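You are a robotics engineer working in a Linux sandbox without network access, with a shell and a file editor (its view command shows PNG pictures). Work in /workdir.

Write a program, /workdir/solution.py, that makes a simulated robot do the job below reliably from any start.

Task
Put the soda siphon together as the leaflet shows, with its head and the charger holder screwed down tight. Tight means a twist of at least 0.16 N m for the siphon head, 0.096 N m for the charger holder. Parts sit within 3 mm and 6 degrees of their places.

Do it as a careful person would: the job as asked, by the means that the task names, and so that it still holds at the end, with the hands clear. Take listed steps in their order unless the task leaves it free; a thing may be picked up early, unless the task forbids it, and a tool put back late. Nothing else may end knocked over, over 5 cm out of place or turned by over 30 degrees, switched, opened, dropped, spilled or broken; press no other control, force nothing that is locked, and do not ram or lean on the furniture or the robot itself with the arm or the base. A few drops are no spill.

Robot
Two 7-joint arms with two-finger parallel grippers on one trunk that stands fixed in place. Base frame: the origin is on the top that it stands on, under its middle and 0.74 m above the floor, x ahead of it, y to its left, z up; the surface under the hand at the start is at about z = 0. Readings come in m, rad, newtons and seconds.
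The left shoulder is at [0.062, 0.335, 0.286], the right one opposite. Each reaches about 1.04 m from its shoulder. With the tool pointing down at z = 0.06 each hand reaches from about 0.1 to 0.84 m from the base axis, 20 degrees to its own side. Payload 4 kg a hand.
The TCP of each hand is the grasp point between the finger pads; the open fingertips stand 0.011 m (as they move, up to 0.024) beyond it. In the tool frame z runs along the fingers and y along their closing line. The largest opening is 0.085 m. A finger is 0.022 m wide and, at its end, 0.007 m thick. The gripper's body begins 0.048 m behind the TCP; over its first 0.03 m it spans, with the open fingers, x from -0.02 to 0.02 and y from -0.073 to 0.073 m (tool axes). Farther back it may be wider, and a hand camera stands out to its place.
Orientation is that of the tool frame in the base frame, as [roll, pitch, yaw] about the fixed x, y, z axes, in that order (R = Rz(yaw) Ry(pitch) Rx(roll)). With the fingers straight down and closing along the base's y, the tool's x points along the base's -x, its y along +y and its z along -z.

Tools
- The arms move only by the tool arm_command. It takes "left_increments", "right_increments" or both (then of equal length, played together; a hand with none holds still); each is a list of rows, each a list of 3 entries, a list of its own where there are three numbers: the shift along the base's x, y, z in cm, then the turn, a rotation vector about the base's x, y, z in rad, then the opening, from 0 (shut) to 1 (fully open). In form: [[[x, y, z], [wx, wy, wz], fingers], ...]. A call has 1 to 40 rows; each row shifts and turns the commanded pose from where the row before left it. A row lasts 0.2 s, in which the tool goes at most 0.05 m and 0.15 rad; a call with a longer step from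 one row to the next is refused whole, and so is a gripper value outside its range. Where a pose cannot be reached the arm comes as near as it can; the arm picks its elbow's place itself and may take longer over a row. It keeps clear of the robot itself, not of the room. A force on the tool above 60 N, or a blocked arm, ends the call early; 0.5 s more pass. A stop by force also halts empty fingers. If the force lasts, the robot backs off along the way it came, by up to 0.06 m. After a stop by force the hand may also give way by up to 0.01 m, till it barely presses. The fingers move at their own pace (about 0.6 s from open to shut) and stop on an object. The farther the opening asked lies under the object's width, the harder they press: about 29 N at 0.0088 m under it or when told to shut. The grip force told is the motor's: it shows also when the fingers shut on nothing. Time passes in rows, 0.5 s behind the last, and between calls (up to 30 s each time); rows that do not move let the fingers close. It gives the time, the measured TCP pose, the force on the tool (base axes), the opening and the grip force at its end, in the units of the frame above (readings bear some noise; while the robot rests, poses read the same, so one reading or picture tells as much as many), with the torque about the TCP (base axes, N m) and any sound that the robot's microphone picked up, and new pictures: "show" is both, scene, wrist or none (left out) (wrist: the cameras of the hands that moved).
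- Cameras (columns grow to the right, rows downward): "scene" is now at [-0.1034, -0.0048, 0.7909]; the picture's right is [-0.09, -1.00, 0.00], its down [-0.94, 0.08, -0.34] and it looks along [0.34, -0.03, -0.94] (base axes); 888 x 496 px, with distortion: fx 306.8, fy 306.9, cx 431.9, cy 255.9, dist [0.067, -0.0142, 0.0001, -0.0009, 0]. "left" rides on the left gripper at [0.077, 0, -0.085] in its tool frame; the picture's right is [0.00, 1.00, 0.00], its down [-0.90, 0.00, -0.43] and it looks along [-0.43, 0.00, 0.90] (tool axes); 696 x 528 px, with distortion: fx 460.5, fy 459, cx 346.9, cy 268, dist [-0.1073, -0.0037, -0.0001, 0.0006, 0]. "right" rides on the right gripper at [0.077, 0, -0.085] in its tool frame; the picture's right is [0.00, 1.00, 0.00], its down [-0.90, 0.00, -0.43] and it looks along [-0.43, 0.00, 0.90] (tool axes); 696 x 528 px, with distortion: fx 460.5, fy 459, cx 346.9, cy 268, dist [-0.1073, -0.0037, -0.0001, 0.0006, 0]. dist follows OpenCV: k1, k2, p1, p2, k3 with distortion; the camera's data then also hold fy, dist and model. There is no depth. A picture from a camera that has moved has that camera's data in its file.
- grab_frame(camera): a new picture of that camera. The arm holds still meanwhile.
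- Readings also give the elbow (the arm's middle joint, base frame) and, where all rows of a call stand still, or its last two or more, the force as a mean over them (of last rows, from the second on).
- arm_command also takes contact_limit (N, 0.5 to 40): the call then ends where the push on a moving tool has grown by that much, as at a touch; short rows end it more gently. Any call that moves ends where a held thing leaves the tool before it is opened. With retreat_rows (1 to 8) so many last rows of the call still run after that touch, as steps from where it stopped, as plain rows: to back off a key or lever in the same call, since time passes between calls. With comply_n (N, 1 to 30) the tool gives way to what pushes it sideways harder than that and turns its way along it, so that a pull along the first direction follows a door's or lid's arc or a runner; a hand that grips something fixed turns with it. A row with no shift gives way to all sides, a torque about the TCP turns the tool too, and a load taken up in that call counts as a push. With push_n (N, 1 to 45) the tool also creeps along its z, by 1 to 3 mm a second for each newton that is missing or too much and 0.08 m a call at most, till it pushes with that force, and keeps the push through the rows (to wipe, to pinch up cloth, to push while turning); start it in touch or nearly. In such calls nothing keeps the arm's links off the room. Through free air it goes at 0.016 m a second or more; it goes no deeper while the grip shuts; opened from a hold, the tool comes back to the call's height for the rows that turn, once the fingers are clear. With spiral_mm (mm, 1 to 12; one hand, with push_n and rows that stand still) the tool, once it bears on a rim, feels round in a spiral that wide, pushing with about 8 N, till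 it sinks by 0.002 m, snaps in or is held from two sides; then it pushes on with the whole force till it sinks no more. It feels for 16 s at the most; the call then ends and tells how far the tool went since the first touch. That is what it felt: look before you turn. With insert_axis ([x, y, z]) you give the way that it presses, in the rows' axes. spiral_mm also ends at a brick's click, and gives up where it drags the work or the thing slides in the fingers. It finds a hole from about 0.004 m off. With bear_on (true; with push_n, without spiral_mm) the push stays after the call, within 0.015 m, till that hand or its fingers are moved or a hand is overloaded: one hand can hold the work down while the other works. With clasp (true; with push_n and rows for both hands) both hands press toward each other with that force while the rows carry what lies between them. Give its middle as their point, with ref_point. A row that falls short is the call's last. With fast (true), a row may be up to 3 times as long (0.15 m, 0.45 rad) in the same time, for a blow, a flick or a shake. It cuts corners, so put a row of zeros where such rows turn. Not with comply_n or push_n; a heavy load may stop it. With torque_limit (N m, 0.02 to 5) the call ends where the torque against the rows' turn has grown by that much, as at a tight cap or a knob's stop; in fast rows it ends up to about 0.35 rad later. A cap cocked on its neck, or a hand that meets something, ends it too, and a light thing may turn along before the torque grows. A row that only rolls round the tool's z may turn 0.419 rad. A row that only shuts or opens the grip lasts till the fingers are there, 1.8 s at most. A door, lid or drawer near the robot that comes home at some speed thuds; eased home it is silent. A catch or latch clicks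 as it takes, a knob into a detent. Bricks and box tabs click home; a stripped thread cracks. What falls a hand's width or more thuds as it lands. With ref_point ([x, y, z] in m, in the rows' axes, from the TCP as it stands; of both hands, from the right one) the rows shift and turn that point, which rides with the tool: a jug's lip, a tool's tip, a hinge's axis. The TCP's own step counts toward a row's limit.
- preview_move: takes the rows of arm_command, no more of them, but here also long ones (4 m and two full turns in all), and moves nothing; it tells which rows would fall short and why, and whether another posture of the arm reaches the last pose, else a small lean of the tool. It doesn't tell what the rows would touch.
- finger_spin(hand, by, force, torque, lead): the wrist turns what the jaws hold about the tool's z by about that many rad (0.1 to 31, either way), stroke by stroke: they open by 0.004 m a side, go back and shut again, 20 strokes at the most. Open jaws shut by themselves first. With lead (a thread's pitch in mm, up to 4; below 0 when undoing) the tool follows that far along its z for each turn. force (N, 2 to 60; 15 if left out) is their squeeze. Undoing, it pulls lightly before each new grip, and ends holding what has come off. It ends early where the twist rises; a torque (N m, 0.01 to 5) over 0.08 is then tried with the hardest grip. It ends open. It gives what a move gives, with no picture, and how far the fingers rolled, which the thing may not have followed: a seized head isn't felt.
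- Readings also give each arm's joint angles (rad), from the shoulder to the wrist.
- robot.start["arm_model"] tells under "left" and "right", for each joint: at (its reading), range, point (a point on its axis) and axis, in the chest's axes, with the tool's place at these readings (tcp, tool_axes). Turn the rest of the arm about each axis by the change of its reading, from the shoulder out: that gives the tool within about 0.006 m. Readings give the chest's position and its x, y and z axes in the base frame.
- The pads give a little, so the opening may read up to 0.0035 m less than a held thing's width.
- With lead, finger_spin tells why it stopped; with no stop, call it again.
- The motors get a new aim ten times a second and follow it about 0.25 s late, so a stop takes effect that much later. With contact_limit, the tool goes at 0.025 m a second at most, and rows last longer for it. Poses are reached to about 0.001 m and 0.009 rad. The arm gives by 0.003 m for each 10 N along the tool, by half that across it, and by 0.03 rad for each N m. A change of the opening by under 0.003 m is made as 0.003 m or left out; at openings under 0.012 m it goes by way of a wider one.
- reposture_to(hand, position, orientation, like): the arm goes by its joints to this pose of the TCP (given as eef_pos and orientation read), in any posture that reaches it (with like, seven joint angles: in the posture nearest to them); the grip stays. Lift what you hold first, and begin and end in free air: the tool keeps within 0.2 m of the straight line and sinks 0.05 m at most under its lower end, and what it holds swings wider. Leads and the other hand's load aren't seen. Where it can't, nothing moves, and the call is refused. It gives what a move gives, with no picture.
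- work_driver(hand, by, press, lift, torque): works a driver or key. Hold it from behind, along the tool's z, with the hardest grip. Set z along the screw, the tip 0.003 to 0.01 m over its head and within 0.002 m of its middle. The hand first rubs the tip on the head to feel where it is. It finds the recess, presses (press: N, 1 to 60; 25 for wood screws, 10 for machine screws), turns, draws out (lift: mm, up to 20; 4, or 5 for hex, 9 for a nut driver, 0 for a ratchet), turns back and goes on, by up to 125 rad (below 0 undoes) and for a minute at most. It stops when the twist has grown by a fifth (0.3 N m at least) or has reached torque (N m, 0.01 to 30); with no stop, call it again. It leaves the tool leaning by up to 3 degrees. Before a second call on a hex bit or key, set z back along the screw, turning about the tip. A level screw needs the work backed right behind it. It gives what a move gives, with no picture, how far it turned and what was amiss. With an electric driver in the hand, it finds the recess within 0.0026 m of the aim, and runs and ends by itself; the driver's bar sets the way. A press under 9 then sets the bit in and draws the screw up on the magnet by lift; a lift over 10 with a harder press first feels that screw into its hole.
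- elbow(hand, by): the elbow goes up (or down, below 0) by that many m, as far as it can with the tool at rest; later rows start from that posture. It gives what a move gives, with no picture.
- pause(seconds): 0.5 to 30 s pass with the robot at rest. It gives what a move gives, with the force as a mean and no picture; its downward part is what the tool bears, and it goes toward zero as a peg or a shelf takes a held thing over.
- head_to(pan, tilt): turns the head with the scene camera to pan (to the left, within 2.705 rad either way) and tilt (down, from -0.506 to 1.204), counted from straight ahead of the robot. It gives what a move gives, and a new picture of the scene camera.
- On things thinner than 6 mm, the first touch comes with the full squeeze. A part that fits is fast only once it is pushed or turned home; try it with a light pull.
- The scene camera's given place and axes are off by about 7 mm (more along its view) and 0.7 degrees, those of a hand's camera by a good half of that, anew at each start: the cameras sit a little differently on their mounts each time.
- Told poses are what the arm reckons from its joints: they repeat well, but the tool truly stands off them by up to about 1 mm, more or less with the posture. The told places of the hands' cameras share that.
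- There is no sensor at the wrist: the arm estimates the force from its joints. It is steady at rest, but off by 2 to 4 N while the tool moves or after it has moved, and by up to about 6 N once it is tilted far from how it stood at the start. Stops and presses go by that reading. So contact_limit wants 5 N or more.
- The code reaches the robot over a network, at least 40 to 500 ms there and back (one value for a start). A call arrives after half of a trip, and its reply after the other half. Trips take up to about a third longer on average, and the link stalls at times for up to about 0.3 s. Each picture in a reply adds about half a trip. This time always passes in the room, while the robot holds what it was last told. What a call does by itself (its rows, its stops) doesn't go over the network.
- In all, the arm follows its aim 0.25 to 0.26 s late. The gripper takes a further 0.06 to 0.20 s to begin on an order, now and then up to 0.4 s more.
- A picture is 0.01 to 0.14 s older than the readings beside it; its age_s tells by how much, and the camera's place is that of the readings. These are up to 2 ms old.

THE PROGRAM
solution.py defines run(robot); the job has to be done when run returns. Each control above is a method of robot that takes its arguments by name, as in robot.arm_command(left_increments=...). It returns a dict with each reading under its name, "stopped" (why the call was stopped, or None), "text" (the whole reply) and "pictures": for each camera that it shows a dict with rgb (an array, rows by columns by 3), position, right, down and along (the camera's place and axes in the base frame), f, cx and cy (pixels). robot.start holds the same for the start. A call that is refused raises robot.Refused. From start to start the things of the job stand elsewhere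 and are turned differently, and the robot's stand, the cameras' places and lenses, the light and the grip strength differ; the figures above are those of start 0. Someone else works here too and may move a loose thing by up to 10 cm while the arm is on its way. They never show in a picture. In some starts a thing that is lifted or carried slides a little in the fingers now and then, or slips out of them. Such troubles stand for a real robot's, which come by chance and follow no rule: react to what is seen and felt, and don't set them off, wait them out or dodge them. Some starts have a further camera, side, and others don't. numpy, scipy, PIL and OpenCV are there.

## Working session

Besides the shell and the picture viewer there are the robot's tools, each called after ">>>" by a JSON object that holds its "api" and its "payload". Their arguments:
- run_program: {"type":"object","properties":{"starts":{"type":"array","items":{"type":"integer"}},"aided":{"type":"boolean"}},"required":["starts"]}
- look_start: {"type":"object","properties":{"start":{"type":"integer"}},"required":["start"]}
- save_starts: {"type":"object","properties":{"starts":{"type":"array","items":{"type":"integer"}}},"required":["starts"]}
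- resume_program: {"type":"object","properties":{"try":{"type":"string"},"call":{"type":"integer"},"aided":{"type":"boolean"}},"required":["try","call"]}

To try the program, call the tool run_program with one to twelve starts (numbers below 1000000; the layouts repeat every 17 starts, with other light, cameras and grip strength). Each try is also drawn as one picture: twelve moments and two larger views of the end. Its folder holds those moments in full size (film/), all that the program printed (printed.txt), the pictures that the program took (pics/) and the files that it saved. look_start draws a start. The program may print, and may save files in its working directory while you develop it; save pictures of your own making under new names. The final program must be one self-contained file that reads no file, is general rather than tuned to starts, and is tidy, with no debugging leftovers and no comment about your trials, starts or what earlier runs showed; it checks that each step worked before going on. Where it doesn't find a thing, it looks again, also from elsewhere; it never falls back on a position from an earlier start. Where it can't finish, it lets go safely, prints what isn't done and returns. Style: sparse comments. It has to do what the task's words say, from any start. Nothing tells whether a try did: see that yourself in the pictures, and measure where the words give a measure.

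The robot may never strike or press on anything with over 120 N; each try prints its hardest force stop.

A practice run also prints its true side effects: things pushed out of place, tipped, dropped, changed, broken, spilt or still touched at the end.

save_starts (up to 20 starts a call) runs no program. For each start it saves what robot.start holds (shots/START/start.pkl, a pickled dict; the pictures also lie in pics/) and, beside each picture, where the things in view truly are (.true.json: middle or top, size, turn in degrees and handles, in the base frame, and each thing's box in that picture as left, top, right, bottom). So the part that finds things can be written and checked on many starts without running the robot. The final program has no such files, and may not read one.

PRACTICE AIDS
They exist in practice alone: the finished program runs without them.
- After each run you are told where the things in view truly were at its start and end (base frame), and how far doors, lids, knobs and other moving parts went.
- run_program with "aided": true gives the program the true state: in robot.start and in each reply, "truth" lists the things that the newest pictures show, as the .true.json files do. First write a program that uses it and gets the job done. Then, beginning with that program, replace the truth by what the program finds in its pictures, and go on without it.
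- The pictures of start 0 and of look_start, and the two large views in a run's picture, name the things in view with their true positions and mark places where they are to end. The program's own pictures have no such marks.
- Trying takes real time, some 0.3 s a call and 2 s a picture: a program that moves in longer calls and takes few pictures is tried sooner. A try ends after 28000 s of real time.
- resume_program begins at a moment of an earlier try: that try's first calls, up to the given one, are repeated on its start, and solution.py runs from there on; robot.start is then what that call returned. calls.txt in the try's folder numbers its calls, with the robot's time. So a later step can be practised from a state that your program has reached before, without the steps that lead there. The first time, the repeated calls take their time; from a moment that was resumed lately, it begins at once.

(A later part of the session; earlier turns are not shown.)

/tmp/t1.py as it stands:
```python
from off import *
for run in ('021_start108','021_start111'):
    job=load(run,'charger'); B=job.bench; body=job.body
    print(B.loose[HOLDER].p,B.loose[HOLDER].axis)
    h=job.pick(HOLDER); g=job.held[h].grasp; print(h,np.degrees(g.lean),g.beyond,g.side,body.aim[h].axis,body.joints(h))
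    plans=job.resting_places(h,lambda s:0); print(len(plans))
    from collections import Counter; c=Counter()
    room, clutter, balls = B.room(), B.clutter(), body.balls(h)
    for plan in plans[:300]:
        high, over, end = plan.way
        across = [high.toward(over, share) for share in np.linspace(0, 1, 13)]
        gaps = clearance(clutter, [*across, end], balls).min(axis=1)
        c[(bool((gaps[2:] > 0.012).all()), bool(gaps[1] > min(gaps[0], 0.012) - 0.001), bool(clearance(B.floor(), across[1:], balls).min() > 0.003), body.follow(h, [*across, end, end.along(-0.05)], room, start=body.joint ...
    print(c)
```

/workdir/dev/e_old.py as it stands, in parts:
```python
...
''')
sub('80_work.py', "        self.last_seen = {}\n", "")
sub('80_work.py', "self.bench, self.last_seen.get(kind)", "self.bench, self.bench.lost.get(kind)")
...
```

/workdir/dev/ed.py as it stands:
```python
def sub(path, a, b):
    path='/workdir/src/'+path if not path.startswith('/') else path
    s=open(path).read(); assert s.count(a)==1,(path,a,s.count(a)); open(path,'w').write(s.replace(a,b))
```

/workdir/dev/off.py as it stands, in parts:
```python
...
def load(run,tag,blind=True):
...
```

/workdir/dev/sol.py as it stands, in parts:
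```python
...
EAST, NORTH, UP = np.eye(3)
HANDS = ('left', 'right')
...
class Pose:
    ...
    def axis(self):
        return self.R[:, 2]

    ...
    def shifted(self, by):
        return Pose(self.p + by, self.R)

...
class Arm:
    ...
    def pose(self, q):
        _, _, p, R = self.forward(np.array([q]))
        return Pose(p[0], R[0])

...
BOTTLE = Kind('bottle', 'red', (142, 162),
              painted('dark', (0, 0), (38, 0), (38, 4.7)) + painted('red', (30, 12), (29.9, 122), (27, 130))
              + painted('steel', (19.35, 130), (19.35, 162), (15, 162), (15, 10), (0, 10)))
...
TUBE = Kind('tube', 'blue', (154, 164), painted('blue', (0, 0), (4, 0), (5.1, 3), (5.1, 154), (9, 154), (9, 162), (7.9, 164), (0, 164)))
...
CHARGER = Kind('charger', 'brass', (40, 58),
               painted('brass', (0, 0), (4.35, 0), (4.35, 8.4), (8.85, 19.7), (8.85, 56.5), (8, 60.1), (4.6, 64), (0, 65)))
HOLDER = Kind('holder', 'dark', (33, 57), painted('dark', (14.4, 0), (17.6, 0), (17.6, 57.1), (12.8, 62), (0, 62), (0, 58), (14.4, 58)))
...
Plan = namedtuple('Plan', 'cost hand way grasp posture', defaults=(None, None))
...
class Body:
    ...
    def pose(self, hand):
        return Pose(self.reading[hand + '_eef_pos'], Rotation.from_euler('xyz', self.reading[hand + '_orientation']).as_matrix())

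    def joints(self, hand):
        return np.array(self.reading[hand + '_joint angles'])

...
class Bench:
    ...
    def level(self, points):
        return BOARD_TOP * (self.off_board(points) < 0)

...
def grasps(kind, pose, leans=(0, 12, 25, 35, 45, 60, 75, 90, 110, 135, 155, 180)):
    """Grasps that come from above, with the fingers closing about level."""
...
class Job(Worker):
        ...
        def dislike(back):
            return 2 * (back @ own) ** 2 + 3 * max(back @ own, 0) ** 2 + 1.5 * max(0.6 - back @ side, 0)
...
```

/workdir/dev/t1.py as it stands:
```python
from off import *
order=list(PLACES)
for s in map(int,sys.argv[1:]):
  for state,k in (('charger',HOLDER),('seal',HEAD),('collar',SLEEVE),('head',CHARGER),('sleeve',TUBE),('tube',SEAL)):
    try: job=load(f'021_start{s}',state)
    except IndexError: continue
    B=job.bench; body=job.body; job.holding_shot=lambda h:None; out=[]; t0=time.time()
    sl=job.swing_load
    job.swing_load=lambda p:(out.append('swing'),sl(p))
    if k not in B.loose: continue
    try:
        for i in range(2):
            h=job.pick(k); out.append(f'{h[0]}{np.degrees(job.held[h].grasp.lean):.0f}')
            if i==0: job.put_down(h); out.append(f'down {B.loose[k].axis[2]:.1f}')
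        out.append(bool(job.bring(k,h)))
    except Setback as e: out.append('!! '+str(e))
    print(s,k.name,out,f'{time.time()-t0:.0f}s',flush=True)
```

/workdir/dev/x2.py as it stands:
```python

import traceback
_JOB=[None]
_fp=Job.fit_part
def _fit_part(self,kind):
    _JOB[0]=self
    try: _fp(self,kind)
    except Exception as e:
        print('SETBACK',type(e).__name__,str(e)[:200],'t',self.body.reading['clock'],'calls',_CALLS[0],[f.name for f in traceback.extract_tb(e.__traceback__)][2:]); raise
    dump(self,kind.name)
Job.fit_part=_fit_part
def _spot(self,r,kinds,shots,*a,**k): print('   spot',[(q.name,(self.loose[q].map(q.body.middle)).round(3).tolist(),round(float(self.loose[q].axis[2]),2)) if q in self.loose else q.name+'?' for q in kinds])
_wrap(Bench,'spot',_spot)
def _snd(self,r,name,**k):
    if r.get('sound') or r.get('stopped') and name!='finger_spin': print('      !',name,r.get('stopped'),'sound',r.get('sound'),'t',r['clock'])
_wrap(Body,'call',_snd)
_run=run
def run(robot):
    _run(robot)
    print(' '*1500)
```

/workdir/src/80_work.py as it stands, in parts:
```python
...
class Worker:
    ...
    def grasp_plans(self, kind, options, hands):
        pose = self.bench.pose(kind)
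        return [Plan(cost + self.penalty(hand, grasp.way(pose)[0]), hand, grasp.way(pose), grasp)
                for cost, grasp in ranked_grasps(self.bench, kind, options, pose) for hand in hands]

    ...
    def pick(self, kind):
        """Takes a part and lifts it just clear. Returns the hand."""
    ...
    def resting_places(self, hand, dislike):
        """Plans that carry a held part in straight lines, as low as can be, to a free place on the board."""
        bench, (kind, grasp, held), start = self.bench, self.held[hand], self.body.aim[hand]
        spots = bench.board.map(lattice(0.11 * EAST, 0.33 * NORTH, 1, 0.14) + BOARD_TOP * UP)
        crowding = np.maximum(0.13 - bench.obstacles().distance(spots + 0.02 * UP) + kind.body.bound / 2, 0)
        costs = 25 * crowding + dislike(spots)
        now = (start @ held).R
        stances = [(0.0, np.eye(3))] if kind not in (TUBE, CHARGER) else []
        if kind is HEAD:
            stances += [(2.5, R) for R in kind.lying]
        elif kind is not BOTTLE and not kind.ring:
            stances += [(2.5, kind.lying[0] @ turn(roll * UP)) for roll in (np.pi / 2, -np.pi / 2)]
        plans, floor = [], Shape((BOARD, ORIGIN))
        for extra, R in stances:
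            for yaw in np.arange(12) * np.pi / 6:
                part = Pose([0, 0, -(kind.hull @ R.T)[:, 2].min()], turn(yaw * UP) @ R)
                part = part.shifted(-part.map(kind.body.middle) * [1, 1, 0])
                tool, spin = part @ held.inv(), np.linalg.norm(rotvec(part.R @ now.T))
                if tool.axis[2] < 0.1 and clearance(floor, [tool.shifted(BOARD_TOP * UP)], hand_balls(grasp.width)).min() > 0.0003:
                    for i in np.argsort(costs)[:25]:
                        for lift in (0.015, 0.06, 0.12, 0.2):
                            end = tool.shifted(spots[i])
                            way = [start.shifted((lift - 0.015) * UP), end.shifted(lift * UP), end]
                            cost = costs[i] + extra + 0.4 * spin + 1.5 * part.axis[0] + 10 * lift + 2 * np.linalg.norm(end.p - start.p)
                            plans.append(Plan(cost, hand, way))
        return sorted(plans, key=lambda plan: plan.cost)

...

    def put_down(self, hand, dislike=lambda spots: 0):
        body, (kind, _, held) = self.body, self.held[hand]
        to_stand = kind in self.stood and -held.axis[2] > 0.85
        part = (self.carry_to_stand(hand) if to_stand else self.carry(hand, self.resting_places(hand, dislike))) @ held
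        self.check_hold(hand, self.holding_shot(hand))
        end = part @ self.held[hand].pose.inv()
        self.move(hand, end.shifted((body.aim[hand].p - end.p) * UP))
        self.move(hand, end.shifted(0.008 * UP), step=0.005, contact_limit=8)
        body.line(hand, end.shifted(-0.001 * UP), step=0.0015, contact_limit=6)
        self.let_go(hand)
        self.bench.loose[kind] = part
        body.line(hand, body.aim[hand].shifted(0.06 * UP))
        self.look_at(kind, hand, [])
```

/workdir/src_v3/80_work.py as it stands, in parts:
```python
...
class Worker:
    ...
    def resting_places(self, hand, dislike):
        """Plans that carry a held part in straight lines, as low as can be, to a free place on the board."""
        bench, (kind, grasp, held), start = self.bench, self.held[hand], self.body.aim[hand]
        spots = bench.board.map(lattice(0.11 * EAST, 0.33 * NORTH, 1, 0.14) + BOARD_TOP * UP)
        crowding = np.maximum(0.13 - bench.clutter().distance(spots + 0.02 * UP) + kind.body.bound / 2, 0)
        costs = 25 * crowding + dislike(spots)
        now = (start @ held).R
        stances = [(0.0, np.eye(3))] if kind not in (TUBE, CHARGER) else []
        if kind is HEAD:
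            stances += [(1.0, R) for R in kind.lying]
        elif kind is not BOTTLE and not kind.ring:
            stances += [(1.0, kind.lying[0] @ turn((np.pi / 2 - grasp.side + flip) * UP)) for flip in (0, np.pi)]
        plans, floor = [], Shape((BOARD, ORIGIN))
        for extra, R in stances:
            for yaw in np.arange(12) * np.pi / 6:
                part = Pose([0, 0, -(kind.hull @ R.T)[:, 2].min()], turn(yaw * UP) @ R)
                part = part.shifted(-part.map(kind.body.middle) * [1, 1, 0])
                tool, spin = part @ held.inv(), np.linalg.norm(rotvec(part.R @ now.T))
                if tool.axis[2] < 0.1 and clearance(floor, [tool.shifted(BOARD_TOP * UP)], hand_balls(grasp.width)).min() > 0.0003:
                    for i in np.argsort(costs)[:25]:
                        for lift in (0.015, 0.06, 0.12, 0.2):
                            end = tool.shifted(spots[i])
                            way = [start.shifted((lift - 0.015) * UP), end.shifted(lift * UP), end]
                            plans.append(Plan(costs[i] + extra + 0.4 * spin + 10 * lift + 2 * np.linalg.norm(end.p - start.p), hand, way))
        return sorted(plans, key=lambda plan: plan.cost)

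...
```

```bash
cd /workdir; PYTHONPATH=dev python3 - <<'E'
from ed import sub
sub('80_work.py','if kind not in (TUBE, CHARGER) else []','if kind is not TUBE else []')
E
dev/build.sh dev/dbg.py dev/x2.py; cat > dev/t7.py <<'E'
from off import *
job=load('021_start108','charger'); B=job.bench; body=job.body; job.holding_shot=lambda h:None; k=HOLDER
print(B.loose[k].p,B.loose[k].axis,B.loose[BOTTLE].p)
for i in range(3):
    pl=job.grasp_plans(k,grasps(k,B.pose(k)),HANDS); print([(round(p.cost,1),round(np.degrees(p.grasp.lean))) for p in pl[::2]][:8])
    h=job.pick(k); print(h,np.degrees(job.held[h].grasp.lean),body.joints(h)); job.put_down(h); print(B.loose[k].p,B.loose[k].axis,B.level(B.loose[k].p))
E
cd dev; python3 t7.py
```

```text
[ 0.274 -0.471  0.028] [-0.831  0.557 -0.01 ] [0.241 0.044 0.009]
[(np.float64(2.1), 60), (np.float64(2.3), 60), (np.float64(6.6), 75), (np.float64(6.9), 75), (np.float64(6.9), 75), (np.float64(6.9), 90), (np.float64(6.9), -90), (np.float64(7.1), -75)]
right -110.0 [-0.084  0.637  0.697  2.281 -0.502  0.769 -2.551]
[ 0.271 -0.158  0.027] [-0.866 -0.5    0.   ] 0.009
[(np.float64(1.5), 60), (np.float64(1.6), 60), (np.float64(2.1), 45), (np.float64(6.6), 75), (np.float64(6.6), -75), (np.float64(6.9), 75), (np.float64(6.9), -75), (np.float64(6.9), 75)]
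right -110.0 [ 1.121  0.65   0.652  2.224 -0.518  0.82  -2.684]
[ 0.271 -0.158  0.027] [-0.866 -0.5    0.   ] 0.009
[(np.float64(1.5), 60), (np.float64(1.6), 60), (np.float64(2.1), 45), (np.float64(6.6), 75), (np.float64(6.6), -75), (np.float64(6.9), -75), (np.float64(6.9), 75), (np.float64(6.9), -75)]
right -110.0 [ 1.121  0.65   0.652  2.224 -0.518  0.82  -2.684]
[ 0.271 -0.158  0.027] [-0.866 -0.5    0.   ] 0.009
```

```bash
cd /workdir; PYTHONPATH=dev python3 - <<'E'
from ed import sub
sub('80_work.py','''                    for i in np.argsort(costs)[:25]:
                        for lift in (0.015, 0.06, 0.12, 0.2):
                            end = tool.shifted(spots[i])
                            way = [start.shifted((lift - 0.015) * UP), end.shifted(lift * UP), end]
                            cost = costs[i] + extra + 0.4 * spin + 1.5 * part.axis[0] + 10 * lift + 2 * np.linalg.norm(end.p - start.p)
                            plans.append(Plan(cost, hand, way))
''','''                    costs = 25 * crowding + dislike(spots + 0.2 * part.axis) + 2 * np.linalg.norm(spots + tool.p - start.p, axis=1)
                    for i in np.argsort(costs)[:25]:
                        for lift in (0.015, 0.06, 0.12, 0.2):
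                            end = tool.shifted(spots[i])
                            way = [start.shifted((lift - 0.015) * UP), end.shifted(lift * UP), end]
                            plans.append(Plan(costs[i] + extra + 0.4 * spin + 10 * lift, hand, way))
''')
sub('80_work.py','''        costs = 25 * crowding + dislike(spots)
''','')
sub('80_work.py','stances += [(2.5, R) for R in kind.lying]','stances += [(1.0, R) for R in kind.lying]')
sub('80_work.py','stances += [(2.5, kind.lying[0] @','stances += [(1.0, kind.lying[0] @')
sub('80_work.py','''    def put_down(self, hand, dislike=lambda spots: 0):
''','''    def put_down(self, hand, dislike=lambda wrists: 12 * np.abs(wrists[:, 0] - 0.37)):
        """Puts the held part where it is handy: `dislike` rates where the wrist would be that takes it again."""
''')
E
dev/build.sh dev/dbg.py dev/x2.py; cd dev;  (python3 t1.py 108 100 103 106 107 > /tmp/a.txt &  python3 t1.py 111 101 105 110 109 > /tmp/b.txt; wait); cat /tmp/a.txt /tmp/b.txt | sed "s/'swing', True/OK/" | grep -v -E 'seal|tube'
```

```text
108 holder ['r-110', 'down 0.0', 'r60', OK] 2s
108 head ['r45', 'down 1.0', 'r0', OK] 3s
108 sleeve ['l0', 'down 1.0', 'l0', OK] 2s
108 charger ['r0', 'down 1.0', 'r0', OK] 4s
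100 holder ['l-75', 'down 1.0', 'r-12', OK] 12s
100 head ['r45', 'down 1.0', 'l0', OK] 11s
100 sleeve ['r0', 'down 1.0', 'r0', OK] 2s
100 charger ['r-12', 'down 1.0', 'r0', OK] 3s
103 holder ['r60', 'down 0.0', 'r60', OK] 1s
103 head ['l60', 'down 0.0', 'l45', OK] 12s
103 sleeve ['l45', 'down 1.0', 'l0', OK] 2s
103 charger ['r12', 'down 1.0', 'r0', OK] 3s
106 holder ['r60', 'down 1.0', 'r0', OK] 3s
106 head ['l60', 'down 1.0', 'r0', OK] 5s
106 sleeve ['r0', 'down 1.0', 'l0', OK] 2s
106 charger ['r0', 'down 1.0', 'r0', OK] 3s
107 holder ['r60', 'down 1.0', 'r0', OK] 3s
107 head ['l60', 'down 1.0', 'r0', OK] 3s
107 sleeve ['l0', 'down 1.0', 'r0', OK] 2s
107 charger ['r0', 'down 1.0', 'r0', OK] 3s
111 holder ['r110', 'down 0.0', 'l45', OK] 2s
111 head ['r60', 'down 0.0', 'r60', OK] 4s
111 sleeve ['r45', 'down 0.1', 'r45', OK] 7s
111 charger ['r-12', 'down 1.0', 'r0', OK] 4s
101 holder ['r60', 'down 0.0', 'r60', OK] 1s
101 head ['r60', 'down 1.0', 'r0', OK] 3s
101 sleeve ['r0', 'down 1.0', 'l0', OK] 2s
101 charger ['r-12', 'down 1.0', 'r0', OK] 4s
105 head ['r90', 'down 0.0', 'l45', OK] 2s
105 sleeve ['l45', 'down 1.0', 'l0', OK] 2s
110 holder ['r60', 'down 0.0', 'r60', OK] 1s
110 head ['l60', 'swing', '!! no clear way for the left arm'] 52s
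110 sleeve ['r0', 'down 1.0', 'l0', OK] 2s
110 charger ['r0', 'down 1.0', 'r0', OK] 3s
109 holder ['l60', 'down 1.0', 'r0', OK] 3s
109 head ['r60', 'down 0.0', 'r60', OK] 1s
109 sleeve ['l0', 'down 1.0', 'l0', OK] 2s
109 charger ['r0', 'down 1.0', 'r0', OK] 3s
```

>>> {"api": "run_program", "payload": {"starts": [101,102,104,105,106,108,111,112,113,114,115,116]}}

```text
start 101: the program ran to its end; ended at 925 s after 416 calls; force stops 0; side effects: none; picture: runs/023_start101/film.png
truly, at the start (base frame, m): siphon bottle middle [0.224, 0.182, 0.09], turned -21.0 degrees; neck collar middle [0.232, 0.386, 0.015], turned -159.0 degrees; level sleeve middle [0.105, 0.092, 0.025], turned 70.0 degrees; riser tube middle [0.287, 0.282, 0.091], turned -90.0 degrees; rubber seal middle [0.221, 0.304, 0.014], turned -22.0 degrees; soda charger middle [0.296, -0.28, 0.042], turned 144.0 degrees; siphon head middle [0.183, -0.176, 0.034], turned 10.0 degrees; charger holder middle [0.145, -0.047, 0.026], turned 96.0 degrees; green work board middle [0.307, 0.022, 0.035], turned -90.0 degrees
truly, at the end (base frame, m): siphon bottle middle [0.328, 0.023, 0.09], turned -17.0 degrees; neck collar middle [0.327, 0.024, 0.145], turned -143.0 degrees; siphon head middle [0.325, 0.022, 0.194], turned -155.0 degrees; charger holder middle [0.328, 0.023, 0.248], turned -98.0 degrees
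 [0.327 0.023 0.281] None t 756.7
    inspect holder [ -1.7  -0.4 215.7] tilt 0.3 spin -0 sup 0.75
   spin 1 None 6.283 3 tcp [0.328 0.023 0.279] None t 792.1
    inspect holder [ -1.5  -0.3 213.7] tilt 0.2 spin -0 sup 0.73
   spin 1 None 6.283 3 tcp [0.328 0.023 0.277] None t 827.5
    inspect holder [ -1.4  -0.2 211.8] tilt 0.2 spin -0 sup 0.74
   spin 1 None 6.283 3 tcp [0.328 0.023 0.276] None t 863.0
    inspect holder [ -1.3  -0.1 209.8] tilt 0.2 spin -0 sup 0.73
   spin 1 the twist at the wrist rose to the torque asked for 0.035 2 tcp [0.329 0.023 0.276] None t 885.3
    inspect holder [  1.    0.6 209.7] tilt 0.2 spin -0 sup 0.75
   spin 1 the twist at the wrist rose to the torque asked for 0.035 2 tcp [0.329 0.023 0.276] None t 898.0
    inspect holder [  0.8   0.6 209.8] tilt 0.2 spin 0 sup 0.71
    inspect holder [  0.3  -0.5 208.4] tilt 0.5 spin -0 sup 0.72
    presence holder 0.95
DUMP holder 920.6 calls 414
The siphon is put together, with head and charger holder tight.

start 102: the program ran to its end; ended at 1093 s after 430 calls; force stops 0; side effects: none; picture: runs/023_start102/film.png
truly, at the start (base frame, m): siphon bottle middle [0.237, 0.035, 0.09], turned -127.0 degrees; neck collar middle [0.207, 0.147, 0.015], turned -90.0 degrees; level sleeve middle [0.111, 0.183, 0.017], turned -74.0 degrees; riser tube middle [0.287, 0.282, 0.091], turned -90.0 degrees; rubber seal middle [0.062, 0.227, 0.005], turned -118.0 degrees; soda charger middle [0.265, -0.262, 0.042], turned -79.0 degrees; siphon head middle [0.19, -0.164, 0.034], turned 95.0 degrees; charger holder middle [0.094, 0.003, 0.018], turned 118.0 degrees; green work board middle [0.307, 0.022, 0.035], turned -90.0 degrees
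truly, at the end (base frame, m): siphon bottle middle [0.238, 0.035, 0.09], turned -122.0 degrees; neck collar middle [0.239, 0.034, 0.145], turned -115.0 degrees; siphon head middle [0.236, 0.033, 0.194], turned -147.0 degrees; charger holder middle [0.238, 0.035, 0.248], turned -137.0 degrees
0 spare 0.02 cost 0.4 t 900.2
    inspect holder [  1.1  -0.  217.3] tilt 0.0 spin -0 sup 0.70
   spin 1 None 6.283 4 tcp [0.238 0.035 0.281] None t 943.0
    inspect holder [  1.2   0.6 215.4] tilt 0.1 spin -0 sup 0.70
   spin 1 None 6.283 4 tcp [0.239 0.035 0.279] None t 976.9
    inspect holder [  1.2   0.4 213.4] tilt 0.0 spin -0 sup 0.70
   spin 1 None 6.283 4 tcp [0.238 0.034 0.277] None t 1010.8
    inspect holder [  1.2   0.3 211.1] tilt 0.0 spin -0 sup 0.69
   spin 1 the twist at the wrist rose to the torque asked for 5.655 5 tcp [0.238 0.035 0.275] None t 1053.3
    inspect holder [  0.2   1.  209.4] tilt 0.2 spin 0 sup 0.69
   spin 1 the twist at the wrist rose to the torque asked for 0.035 2 tcp [0.238 0.035 0.275] None t 1066.0
    inspect holder [  0.5   1.  209.1] tilt 0.1 spin -0 sup 0.70
    inspect holder [  0.    0.  208.3] tilt 0.1 spin -0 sup 0.81
    presence holder 1.05
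DUMP holder 1088.0 calls 426
The siphon is put together, with head and charger holder tight.

start 104: the program ran to its end; ended at 1593 s after 551 calls; force stops 0; side effects: none; picture: runs/023_start104/film.png
truly, at the start (base frame, m): siphon bottle middle [0.126, -0.187, 0.081], turned 178.0 degrees; neck collar middle [0.288, 0.066, 0.015], turned -130.0 degrees; level sleeve middle [0.303, 0.28, 0.034], turned 80.0 degrees; riser tube middle [0.337, 0.182, 0.091], turned -90.0 degrees; rubber seal middle [0.188, 0.141, 0.011], turned -150.0 degrees; soda charger middle [0.312, -0.388, 0.042], turned -143.0 degrees; siphon head middle [0.293, -0.297, 0.034], turned 23.0 degrees; charger holder middle [0.165, -0.087, 0.018], turned -108.0 degrees; green work board middle [0.357, -0.078, 0.035], turned -90.0 degrees; siphon leaflet middle [0.633, -0.433, 0.133], turned -92.0 degrees
truly, at the end (base frame, m): siphon bottle middle [0.379, -0.067, 0.09], turned 174.0 degrees; neck collar middle [0.379, -0.067, 0.145], turned -133.0 degrees; siphon head middle [0.377, -0.065, 0.194], turned 144.0 degrees; charger holder middle [0.379, -0.067, 0.248], turned -95.0 degrees
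ect holder [  0.2  -0.  217.9] tilt 0.0 spin -0 sup 0.11
SETBACK Setback the holder is not between the fingers t 1506.0 calls 509 ['screw', 'run_down', 'height_on_thread']
    inspect holder [  0.1  -0.1 208.3] tilt 0.0 spin -0 sup 0.75
    presence holder 0.97
  reach bottle left lean 80.0 beyond 0.008 spare 0.025 cost 9.9 t 1519.6
  reach holder right lean 0.0 beyond 0 spare 0.02 cost 0.5 t 1535.3
    inspect holder [  0.8  -0.2 209.2] tilt 0.1 spin 0 sup 0.64
   spin 1 the twist at the wrist rose to the torque asked for 0.035 2 tcp [ 0.38  -0.068  0.275] None t 1555.6
    inspect holder [  0.7  -0.  209.1] tilt 0.1 spin 0 sup 0.63
   spin 1 the twist at the wrist rose to the torque asked for 0.035 2 tcp [ 0.38  -0.068  0.275] None t 1568.2
    inspect holder [  0.9  -0.3 209.1] tilt 0.0 spin 0 sup 0.61
    inspect holder [  0.2  -0.1 208.2] tilt 0.0 spin 0 sup 0.74
    presence holder 0.95
DUMP holder 1588.0 calls 548
The siphon is put together, with head and charger holder tight.

start 105: the program ran to its end; ended at 982 s after 450 calls; force stops 0; side effects: none; picture: runs/023_start105/film.png
truly, at the start (base frame, m): siphon bottle middle [0.249, 0.017, 0.09], turned 14.0 degrees; neck collar middle [0.091, 0.141, 0.006], turned 98.0 degrees; level sleeve middle [0.163, 0.244, 0.034], turned 100.0 degrees; riser tube middle [0.287, 0.282, 0.091], turned -90.0 degrees; rubber seal middle [0.213, 0.16, 0.014], turned 79.0 degrees; soda charger middle [0.267, -0.315, 0.042], turned -34.0 degrees; siphon head middle [0.12, -0.011, 0.025], turned 117.0 degrees; charger holder middle [0.218, -0.14, 0.027], turned 94.0 degrees; green work board middle [0.307, 0.022, 0.035], turned -90.0 degrees
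truly, at the end (base frame, m): siphon bottle middle [0.252, 0.018, 0.09], turned 8.0 degrees; neck collar middle [0.253, 0.018, 0.145], turned 79.0 degrees; siphon head middle [0.249, 0.017, 0.194], turned -163.0 degrees; charger holder middle [0.252, 0.018, 0.248], turned -70.0 degrees
[0.252 0.017 0.281] None t 825.6
    inspect holder [  0.8   0.6 215.5] tilt 0.1 spin -0 sup 0.71
   spin 1 None 6.283 4 tcp [0.252 0.017 0.28 ] None t 859.5
    inspect holder [  1.    1.1 213.7] tilt 0.1 spin -0 sup 0.69
   spin 1 None 6.283 4 tcp [0.253 0.018 0.278] None t 894.6
    inspect holder [  1.4   1.2 211.8] tilt 0.0 spin -0 sup 0.70
   spin 1 None 6.283 4 tcp [0.253 0.018 0.277] None t 929.8
    inspect holder [  1.3   1.7 209.7] tilt 0.1 spin -0 sup 0.69
   spin 1 the twist at the wrist rose to the torque asked for 0.035 2 tcp [0.252 0.018 0.277] None t 942.5
    inspect holder [  1.3   1.7 209.8] tilt 0.1 spin -0 sup 0.68
   spin 1 the twist at the wrist rose to the torque asked for 0.035 2 tcp [0.252 0.018 0.277] None t 955.5
    inspect holder [  1.4   1.3 210. ] tilt 0.1 spin -0 sup 0.68
    inspect holder [ -0.1  -0.6 208.3] tilt 0.4 spin -0 sup 0.77
    presence holder 0.96
DUMP holder 976.8 calls 447
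The siphon is put together, with head and charger holder tight.

start 106: the program ran to its end; ended at 836 s after 387 calls; force stops 0; side effects: none; picture: runs/023_start106/film.png
truly, at the start (base frame, m): siphon bottle middle [0.3, 0.028, 0.09], turned -145.0 degrees; neck collar middle [0.286, 0.155, 0.015], turned -88.0 degrees; level sleeve middle [0.073, 0.168, 0.025], turned 102.0 degrees; riser tube middle [0.337, 0.232, 0.091], turned -90.0 degrees; rubber seal middle [0.155, 0.095, 0.005], turned -130.0 degrees; soda charger middle [0.324, -0.148, 0.042], turned -65.0 degrees; siphon head middle [0.153, -0.083, 0.025], turned -107.0 degrees; charger holder middle [0.277, -0.289, 0.027], turned 113.0 degrees; green work board middle [0.357, -0.028, 0.035], turned -90.0 degrees
truly, at the end (base frame, m): siphon bottle middle [0.301, 0.026, 0.09], turned -152.0 degrees; neck collar middle [0.301, 0.026, 0.145], turned -73.0 degrees; siphon head middle [0.299, 0.028, 0.194], turned 128.0 degrees; charger holder middle [0.301, 0.025, 0.248], turned -80.0 degrees
eyond 0 spare 0.02 cost 0.5 t 646.7
    inspect holder [  0.8  -0.2 218.1] tilt 0.1 spin 0 sup 0.75
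   spin 1 None 6.283 3 tcp [0.3   0.027 0.281] None t 679.6
    inspect holder [ -1.4  -0.  215.7] tilt 0.1 spin 0 sup 0.77
   spin 1 None 6.283 3 tcp [0.3   0.026 0.279] None t 712.9
    inspect holder [ -1.8  -0.3 213.7] tilt 0.0 spin -0 sup 0.78
   spin 1 None 6.283 3 tcp [0.3   0.027 0.278] None t 746.6
    inspect holder [ -1.6  -0.4 211.8] tilt 0.1 spin -0 sup 0.78
   spin 1 the twist at the wrist rose to the torque asked for 5.62 4 tcp [0.301 0.026 0.277] None t 789.7
    inspect holder [ -0.9  -2.  209.7] tilt 0.1 spin -0 sup 0.69
   spin 1 the twist at the wrist rose to the torque asked for 0.035 2 tcp [0.3   0.026 0.277] None t 802.4
    inspect holder [ -1.1  -1.7 209.5] tilt 0.1 spin -0 sup 0.68
    inspect holder [  0.3  -0.  208.4] tilt 0.5 spin -0 sup 0.79
    presence holder 1.02
DUMP holder 830.8 calls 385
The siphon is put together, with head and charger holder tight.

start 108: the program ran to its end; ended at 1060 s after 474 calls; force stops 0; side effects: none; picture: runs/023_start108/film.png
truly, at the start (base frame, m): siphon bottle middle [0.24, 0.043, 0.09], turned 167.0 degrees; neck collar middle [0.109, -0.156, 0.006], turned -129.0 degrees; level sleeve middle [0.214, -0.111, 0.034], turned 155.0 degrees; riser tube middle [0.287, 0.182, 0.091], turned -90.0 degrees; rubber seal middle [0.098, 0.027, 0.005], turned 22.0 degrees; soda charger middle [0.367, -0.366, 0.042], turned 93.0 degrees; siphon head middle [0.224, -0.228, 0.034], turned -134.0 degrees; charger holder middle [0.249, -0.454, 0.027], turned 56.0 degrees; siphon leaflet middle [0.582, -0.39, 0.133], turned -91.0 degrees; green work board middle [0.307, -0.078, 0.035], turned -90.0 degrees
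truly, at the end (base frame, m): siphon bottle middle [0.243, 0.044, 0.09], turned 154.0 degrees; neck collar middle [0.242, 0.043, 0.145], turned -28.0 degrees; siphon head middle [0.243, 0.041, 0.194], turned -80.0 degrees; charger holder middle [0.243, 0.044, 0.248], turned -28.0 degrees
241 0.042 0.281] None t 899.2
    inspect holder [  1.3   0.1 215.5] tilt 0.1 spin -0 sup 0.71
   spin 1 None 6.283 4 tcp [0.242 0.042 0.28 ] None t 934.0
    inspect holder [  1.5   0.3 213.4] tilt 0.1 spin -0 sup 0.71
   spin 1 None 6.283 4 tcp [0.242 0.042 0.279] None t 967.7
    inspect holder [  1.4   0.2 211.6] tilt 0.1 spin -0 sup 0.70
   spin 1 None 6.283 4 tcp [0.243 0.043 0.277] None t 1010.2
    inspect holder [  0.5   1.3 209.5] tilt 0.1 spin -0 sup 0.70
   spin 1 the twist at the wrist rose to the torque asked for 0.035 2 tcp [0.242 0.043 0.277] None t 1022.7
    inspect holder [  1.2   2.2 209.5] tilt 0.1 spin 0 sup 0.73
   spin 1 the twist at the wrist rose to the torque asked for 0.017 2 tcp [0.242 0.043 0.277] None t 1035.0
    inspect holder [  1.5   3.  209.5] tilt 0.1 spin -0 sup 0.74
    inspect holder [  0.1  -0.  208.6] tilt 0.2 spin -0 sup 0.79
    presence holder 0.99
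DUMP holder 1055.7 calls 472
The siphon is put together, with head and charger holder tight.

start 111: the program ran to its end; ended at 996 s after 442 calls; force stops 0; side effects: none; picture: runs/023_start111/film.png
truly, at the start (base frame, m): siphon bottle middle [0.252, 0.042, 0.09], turned -40.0 degrees; neck collar middle [0.223, 0.207, 0.015], turned 178.0 degrees; level sleeve middle [0.117, 0.164, 0.016], turned 86.0 degrees; riser tube middle [0.287, 0.382, 0.091], turned -90.0 degrees; rubber seal middle [0.24, 0.457, 0.014], turned 76.0 degrees; soda charger middle [0.286, -0.25, 0.042], turned 33.0 degrees; siphon head middle [0.134, -0.042, 0.026], turned 73.0 degrees; charger holder middle [0.162, 0.091, 0.027], turned -102.0 degrees; green work board middle [0.307, 0.122, 0.035], turned -90.0 degrees; siphon leaflet middle [0.585, -0.234, 0.133], turned -90.0 degrees
truly, at the end (base frame, m): siphon bottle middle [0.254, 0.047, 0.09], turned -32.0 degrees; neck collar middle [0.255, 0.047, 0.145], turned -174.0 degrees; siphon head middle [0.251, 0.045, 0.194], turned -150.0 degrees; charger holder middle [0.254, 0.047, 0.248], turned 20.0 degrees
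tcp [0.254 0.047 0.281] None t 825.4
    inspect holder [ -0.8  -1.1 215.5] tilt 0.1 spin 0 sup 0.61
   spin 1 None 6.283 3 tcp [0.254 0.047 0.279] None t 861.1
    inspect holder [ -0.6  -1.1 213.3] tilt 0.1 spin 0 sup 0.61
   spin 1 None 6.283 3 tcp [0.254 0.047 0.277] None t 897.3
    inspect holder [ -0.7  -1.1 211.3] tilt 0.1 spin 0 sup 0.61
   spin 1 None 6.283 3 tcp [0.254 0.047 0.275] None t 933.1
    inspect holder [ -0.9  -1.6 209.6] tilt 0.1 spin 0 sup 0.62
   spin 1 the twist at the wrist rose to the torque asked for 0.035 2 tcp [0.254 0.047 0.275] None t 955.5
    inspect holder [  1.1   0.8 209.9] tilt 0.1 spin -0 sup 0.75
   spin 1 the twist at the wrist rose to the torque asked for 0.035 2 tcp [0.254 0.047 0.275] None t 968.0
    inspect holder [  0.9   1.3 209.7] tilt 0.2 spin -0 sup 0.74
    inspect holder [ -0.1   0.4 208.7] tilt 0.5 spin -0 sup 0.69
    presence holder 0.93
DUMP holder 991.3 calls 440
The siphon is put together, with head and charger holder tight.

start 112: the program ran to its end; ended at 865 s after 390 calls; force stops 0; side effects: none; picture: runs/023_start112/film.png
truly, at the start (base frame, m): siphon bottle middle [0.305, 0.067, 0.09], turned 149.0 degrees; neck collar middle [0.223, 0.251, 0.015], turned -26.0 degrees; level sleeve middle [0.302, 0.343, 0.034], turned 28.0 degrees; riser tube middle [0.337, 0.232, 0.091], turned -90.0 degrees; rubber seal middle [0.168, 0.076, 0.005], turned -65.0 degrees; soda charger middle [0.321, -0.364, 0.042], turned 128.0 degrees; siphon head middle [0.164, -0.165, 0.025], turned -155.0 degrees; charger holder middle [0.161, -0.077, 0.018], turned -14.0 degrees; green work board middle [0.357, -0.028, 0.035], turned -90.0 degrees
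truly, at the end (base frame, m): siphon bottle middle [0.306, 0.065, 0.09], turned 150.0 degrees; neck collar middle [0.306, 0.065, 0.145], turned -49.0 degrees; siphon head middle [0.303, 0.065, 0.194], turned -173.0 degrees; charger holder middle [0.306, 0.065, 0.248], turned -103.0 degrees
0 beyond 0 spare 0.02 cost 0.4 t 677.5
    inspect holder [  0.6  -0.7 218.3] tilt 0.1 spin 0 sup 0.71
   spin 1 None 6.283 3 tcp [0.307 0.065 0.281] None t 709.2
    inspect holder [ -0.9   0.5 216. ] tilt 0.1 spin 0 sup 0.75
   spin 1 None 6.283 3 tcp [0.307 0.065 0.28 ] None t 743.8
    inspect holder [ -0.9   0.5 214.2] tilt 0.1 spin 0 sup 0.75
   spin 1 None 6.283 3 tcp [0.307 0.065 0.278] None t 777.4
    inspect holder [ -0.9   0.3 212. ] tilt 0.2 spin 0 sup 0.75
   spin 1 the twist at the wrist rose to the torque asked for 5.637 4 tcp [0.307 0.066 0.276] None t 819.3
    inspect holder [ -0.8  -1.  210.2] tilt 0.1 spin 0 sup 0.75
   spin 1 the twist at the wrist rose to the torque asked for 0.017 2 tcp [0.308 0.066 0.276] None t 832.0
    inspect holder [ -0.8  -0.8 210.2] tilt 0.0 spin -0 sup 0.76
    inspect holder [  0.2  -0.2 208.3] tilt 0.6 spin 0 sup 0.73
    presence holder 0.95
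DUMP holder 859.9 calls 388
The siphon is put together, with head and charger holder tight.

start 113: the program ran to its end; ended at 1139 s after 498 calls; force stops 0; side effects: none; picture: runs/023_start113/film.png
truly, at the start (base frame, m): siphon bottle middle [0.113, -0.061, 0.081], turned 34.0 degrees; neck collar middle [0.175, 0.265, 0.01], turned -96.0 degrees; level sleeve middle [0.294, 0.424, 0.034], turned -75.0 degrees; riser tube middle [0.337, 0.332, 0.091], turned -90.0 degrees; rubber seal middle [0.229, 0.052, 0.014], turned -29.0 degrees; soda charger middle [0.317, 0.021, 0.042], turned 82.0 degrees; siphon head middle [0.247, -0.329, 0.033], turned -112.0 degrees; charger holder middle [0.14, -0.142, 0.018], turned -49.0 degrees; green work board middle [0.357, 0.072, 0.035], turned -90.0 degrees; siphon leaflet middle [0.627, -0.318, 0.133], turned -90.0 degrees
truly, at the end (base frame, m): siphon bottle middle [0.413, -0.067, 0.09], turned 19.0 degrees; neck collar middle [0.412, -0.067, 0.145], turned -24.0 degrees; siphon head middle [0.416, -0.065, 0.194], turned 27.0 degrees; charger holder middle [0.413, -0.067, 0.248], turned -27.0 degrees
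1] None t 973.1
    inspect holder [  2.1   0.3 215.9] tilt 0.7 spin -0 sup 0.69
   spin 1 None 6.283 3 tcp [ 0.412 -0.067  0.279] None t 999.3
    inspect holder [ -1.3   0.1 213.9] tilt 0.2 spin 0 sup 0.77
   spin 1 None 6.283 3 tcp [ 0.413 -0.067  0.277] None t 1035.2
    inspect holder [ -1.7  -0.1 212. ] tilt 0.2 spin 0 sup 0.75
   spin 1 None 6.283 3 tcp [ 0.413 -0.067  0.275] None t 1070.9
    inspect holder [ -1.7  -0.1 209.9] tilt 0.1 spin 0 sup 0.74
   spin 1 the twist at the wrist rose to the torque asked for 0.017 2 tcp [ 0.413 -0.067  0.275] None t 1093.8
    inspect holder [  1.9   0.1 210.2] tilt 0.7 spin -0 sup 0.66
   spin 1 the twist at the wrist rose to the torque asked for 0.035 2 tcp [ 0.413 -0.067  0.275] None t 1106.9
    inspect holder [  2.   -0.1 210.2] tilt 0.7 spin -0 sup 0.65
    inspect holder [  0.2  -0.  208.2] tilt 0.5 spin -0 sup 0.66
    presence holder 0.89
DUMP holder 1133.6 calls 494
The siphon is put together, with head and charger holder tight.

start 114: the program ran to its end; ended at 1188 s after 471 calls; force stops 0; side effects: none; picture: runs/023_start114/film.png
truly, at the start (base frame, m): siphon bottle middle [0.07, -0.196, 0.081], turned 47.0 degrees; neck collar middle [0.099, 0.205, 0.006], turned -176.0 degrees; level sleeve middle [0.229, 0.261, 0.034], turned 103.0 degrees; riser tube middle [0.287, 0.282, 0.091], turned -90.0 degrees; rubber seal middle [0.219, 0.381, 0.014], turned 5.0 degrees; soda charger middle [0.348, -0.294, 0.042], turned -118.0 degrees; siphon head middle [0.171, 0.046, 0.034], turned -38.0 degrees; charger holder middle [0.257, -0.343, 0.027], turned -60.0 degrees; green work board middle [0.307, 0.022, 0.035], turned -90.0 degrees
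truly, at the end (base frame, m): siphon bottle middle [0.235, -0.111, 0.09], turned 34.0 degrees; neck collar middle [0.235, -0.112, 0.145], turned -133.0 degrees; siphon head middle [0.237, -0.114, 0.194], turned -55.0 degrees; charger holder middle [0.235, -0.111, 0.248], turned -54.0 degrees
ne t 1031.8
    inspect holder [  1.9   1.2 216.1] tilt 0.2 spin -0 sup 0.75
   spin 1 None 6.283 4 tcp [ 0.234 -0.112  0.279] None t 1066.0
    inspect holder [  2.7   1.4 213.9] tilt 0.1 spin -0 sup 0.77
   spin 1 None 6.283 4 tcp [ 0.235 -0.112  0.277] None t 1101.4
    inspect holder [  2.9   1.7 212.1] tilt 0.1 spin -0 sup 0.77
   spin 1 None 6.283 4 tcp [ 0.236 -0.111  0.276] None t 1136.8
    inspect holder [  3.2   2.1 210.1] tilt 0.1 spin -0 sup 0.77
   spin 1 the twist at the wrist rose to the torque asked for 0.035 2 tcp [ 0.235 -0.111  0.276] None t 1149.3
    inspect holder [  3.3   2.1 210. ] tilt 0.1 spin -0 sup 0.77
   spin 1 the twist at the wrist rose to the torque asked for 0.017 2 tcp [ 0.235 -0.111  0.276] None t 1162.3
    inspect holder [  3.5   2.1 210.2] tilt 0.1 spin -0 sup 0.75
    inspect holder [  0.4  -0.4 208.5] tilt 0.4 spin -0 sup 0.73
    presence holder 0.96
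DUMP holder 1183.4 calls 469
The siphon is put together, with head and charger holder tight.

start 115: the program ran to its end; ended at 938 s after 436 calls; force stops 0; side effects: none; picture: runs/023_start115/film.png
truly, at the start (base frame, m): siphon bottle middle [0.101, -0.23, 0.085], turned -87.0 degrees; neck collar middle [0.199, 0.228, 0.015], turned -56.0 degrees; level sleeve middle [0.189, 0.306, 0.034], turned 110.0 degrees; riser tube middle [0.277, 0.203, 0.091], turned -89.0 degrees; rubber seal middle [0.252, -0.003, 0.014], turned -11.0 degrees; soda charger middle [0.293, -0.348, 0.042], turned 29.0 degrees; siphon head middle [0.114, -0.003, 0.025], turned -162.0 degrees; charger holder middle [0.222, -0.426, 0.027], turned -9.0 degrees; siphon leaflet middle [0.577, -0.441, 0.133], turned -90.0 degrees; green work board middle [0.301, -0.057, 0.035], turned -89.0 degrees
truly, at the end (base frame, m): siphon bottle middle [0.316, -0.148, 0.09], turned -63.0 degrees; neck collar middle [0.316, -0.148, 0.145], turned -139.0 degrees; siphon head middle [0.319, -0.147, 0.194], turned 6.0 degrees; charger holder middle [0.316, -0.148, 0.248], turned -137.0 degrees
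 0.02 cost 0.4 t 745.8
    inspect holder [  0.3  -0.5 217.6] tilt 0.1 spin -0 sup 0.70
   spin 1 None 6.283 4 tcp [ 0.316 -0.148  0.281] None t 786.5
    inspect holder [  0.2  -0.5 215.6] tilt 0.1 spin -0 sup 0.71
   spin 1 None 6.283 4 tcp [ 0.316 -0.148  0.28 ] None t 820.4
    inspect holder [  0.3  -0.3 213.7] tilt 0.1 spin 0 sup 0.71
   spin 1 None 6.283 4 tcp [ 0.315 -0.147  0.278] None t 856.3
    inspect holder [  0.2  -0.2 211.5] tilt 0.1 spin 0 sup 0.71
   spin 1 the twist at the wrist rose to the torque asked for 5.655 5 tcp [ 0.316 -0.147  0.275] None t 899.6
    inspect holder [  0.7   0.9 209.3] tilt 0.2 spin 0 sup 0.73
   spin 1 the twist at the wrist rose to the torque asked for 0.035 2 tcp [ 0.316 -0.148  0.276] None t 912.1
    inspect holder [  0.6   0.6 209.2] tilt 0.2 spin 0 sup 0.75
    inspect holder [ -0.3  -0.3 208.4] tilt 0.4 spin 0 sup 0.76
    presence holder 0.99
DUMP holder 934.4 calls 433
The siphon is put together, with head and charger holder tight.

start 116: the program ran to its end; ended at 909 s after 442 calls; force stops 0; side effects: none; picture: runs/023_start116/film.png
truly, at the start (base frame, m): siphon bottle middle [0.16, -0.046, 0.085], turned -87.0 degrees; neck collar middle [0.259, -0.114, 0.015], turned 67.0 degrees; level sleeve middle [0.161, -0.126, 0.025], turned 152.0 degrees; riser tube middle [0.337, 0.132, 0.091], turned -90.0 degrees; rubber seal middle [0.217, 0.265, 0.014], turned -121.0 degrees; soda charger middle [0.325, -0.27, 0.042], turned -23.0 degrees; siphon head middle [0.167, -0.275, 0.025], turned -124.0 degrees; charger holder middle [0.313, -0.322, 0.027], turned -7.0 degrees; green work board middle [0.357, -0.128, 0.035], turned -90.0 degrees
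truly, at the end (base frame, m): siphon bottle middle [0.315, 0.009, 0.09], turned -90.0 degrees; neck collar middle [0.315, 0.01, 0.145], turned 115.0 degrees; siphon head middle [0.312, 0.011, 0.194], turned 141.0 degrees; charger holder middle [0.315, 0.009, 0.248], turned -137.0 degrees
 tcp [0.314 0.009 0.281] None t 754.2
    inspect holder [  1.2   0.4 216. ] tilt 0.1 spin 0 sup 0.76
   spin 1 None 6.283 4 tcp [0.315 0.009 0.28 ] None t 788.4
    inspect holder [  1.2   0.3 213.9] tilt 0.1 spin 0 sup 0.76
   spin 1 None 6.283 4 tcp [0.315 0.009 0.278] None t 823.3
    inspect holder [  1.3   0.5 212.2] tilt 0.1 spin 0 sup 0.75
   spin 1 None 6.283 4 tcp [0.315 0.009 0.277] None t 858.5
    inspect holder [  1.6   0.5 210. ] tilt 0.1 spin 0 sup 0.75
   spin 1 the twist at the wrist rose to the torque asked for 0.035 2 tcp [0.315 0.009 0.277] None t 871.2
    inspect holder [  1.4   0.4 210. ] tilt 0.1 spin 0 sup 0.72
   spin 1 the twist at the wrist rose to the torque asked for 0.035 2 tcp [0.315 0.009 0.277] None t 883.8
    inspect holder [  1.2  -0.  210.1] tilt 0.0 spin -0 sup 0.73
    inspect holder [  0.   -0.1 208.4] tilt 0.2 spin -0 sup 0.80
    presence holder 1.02
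DUMP holder 904.2 calls 440
The siphon is put together, with head and charger holder tight.
```

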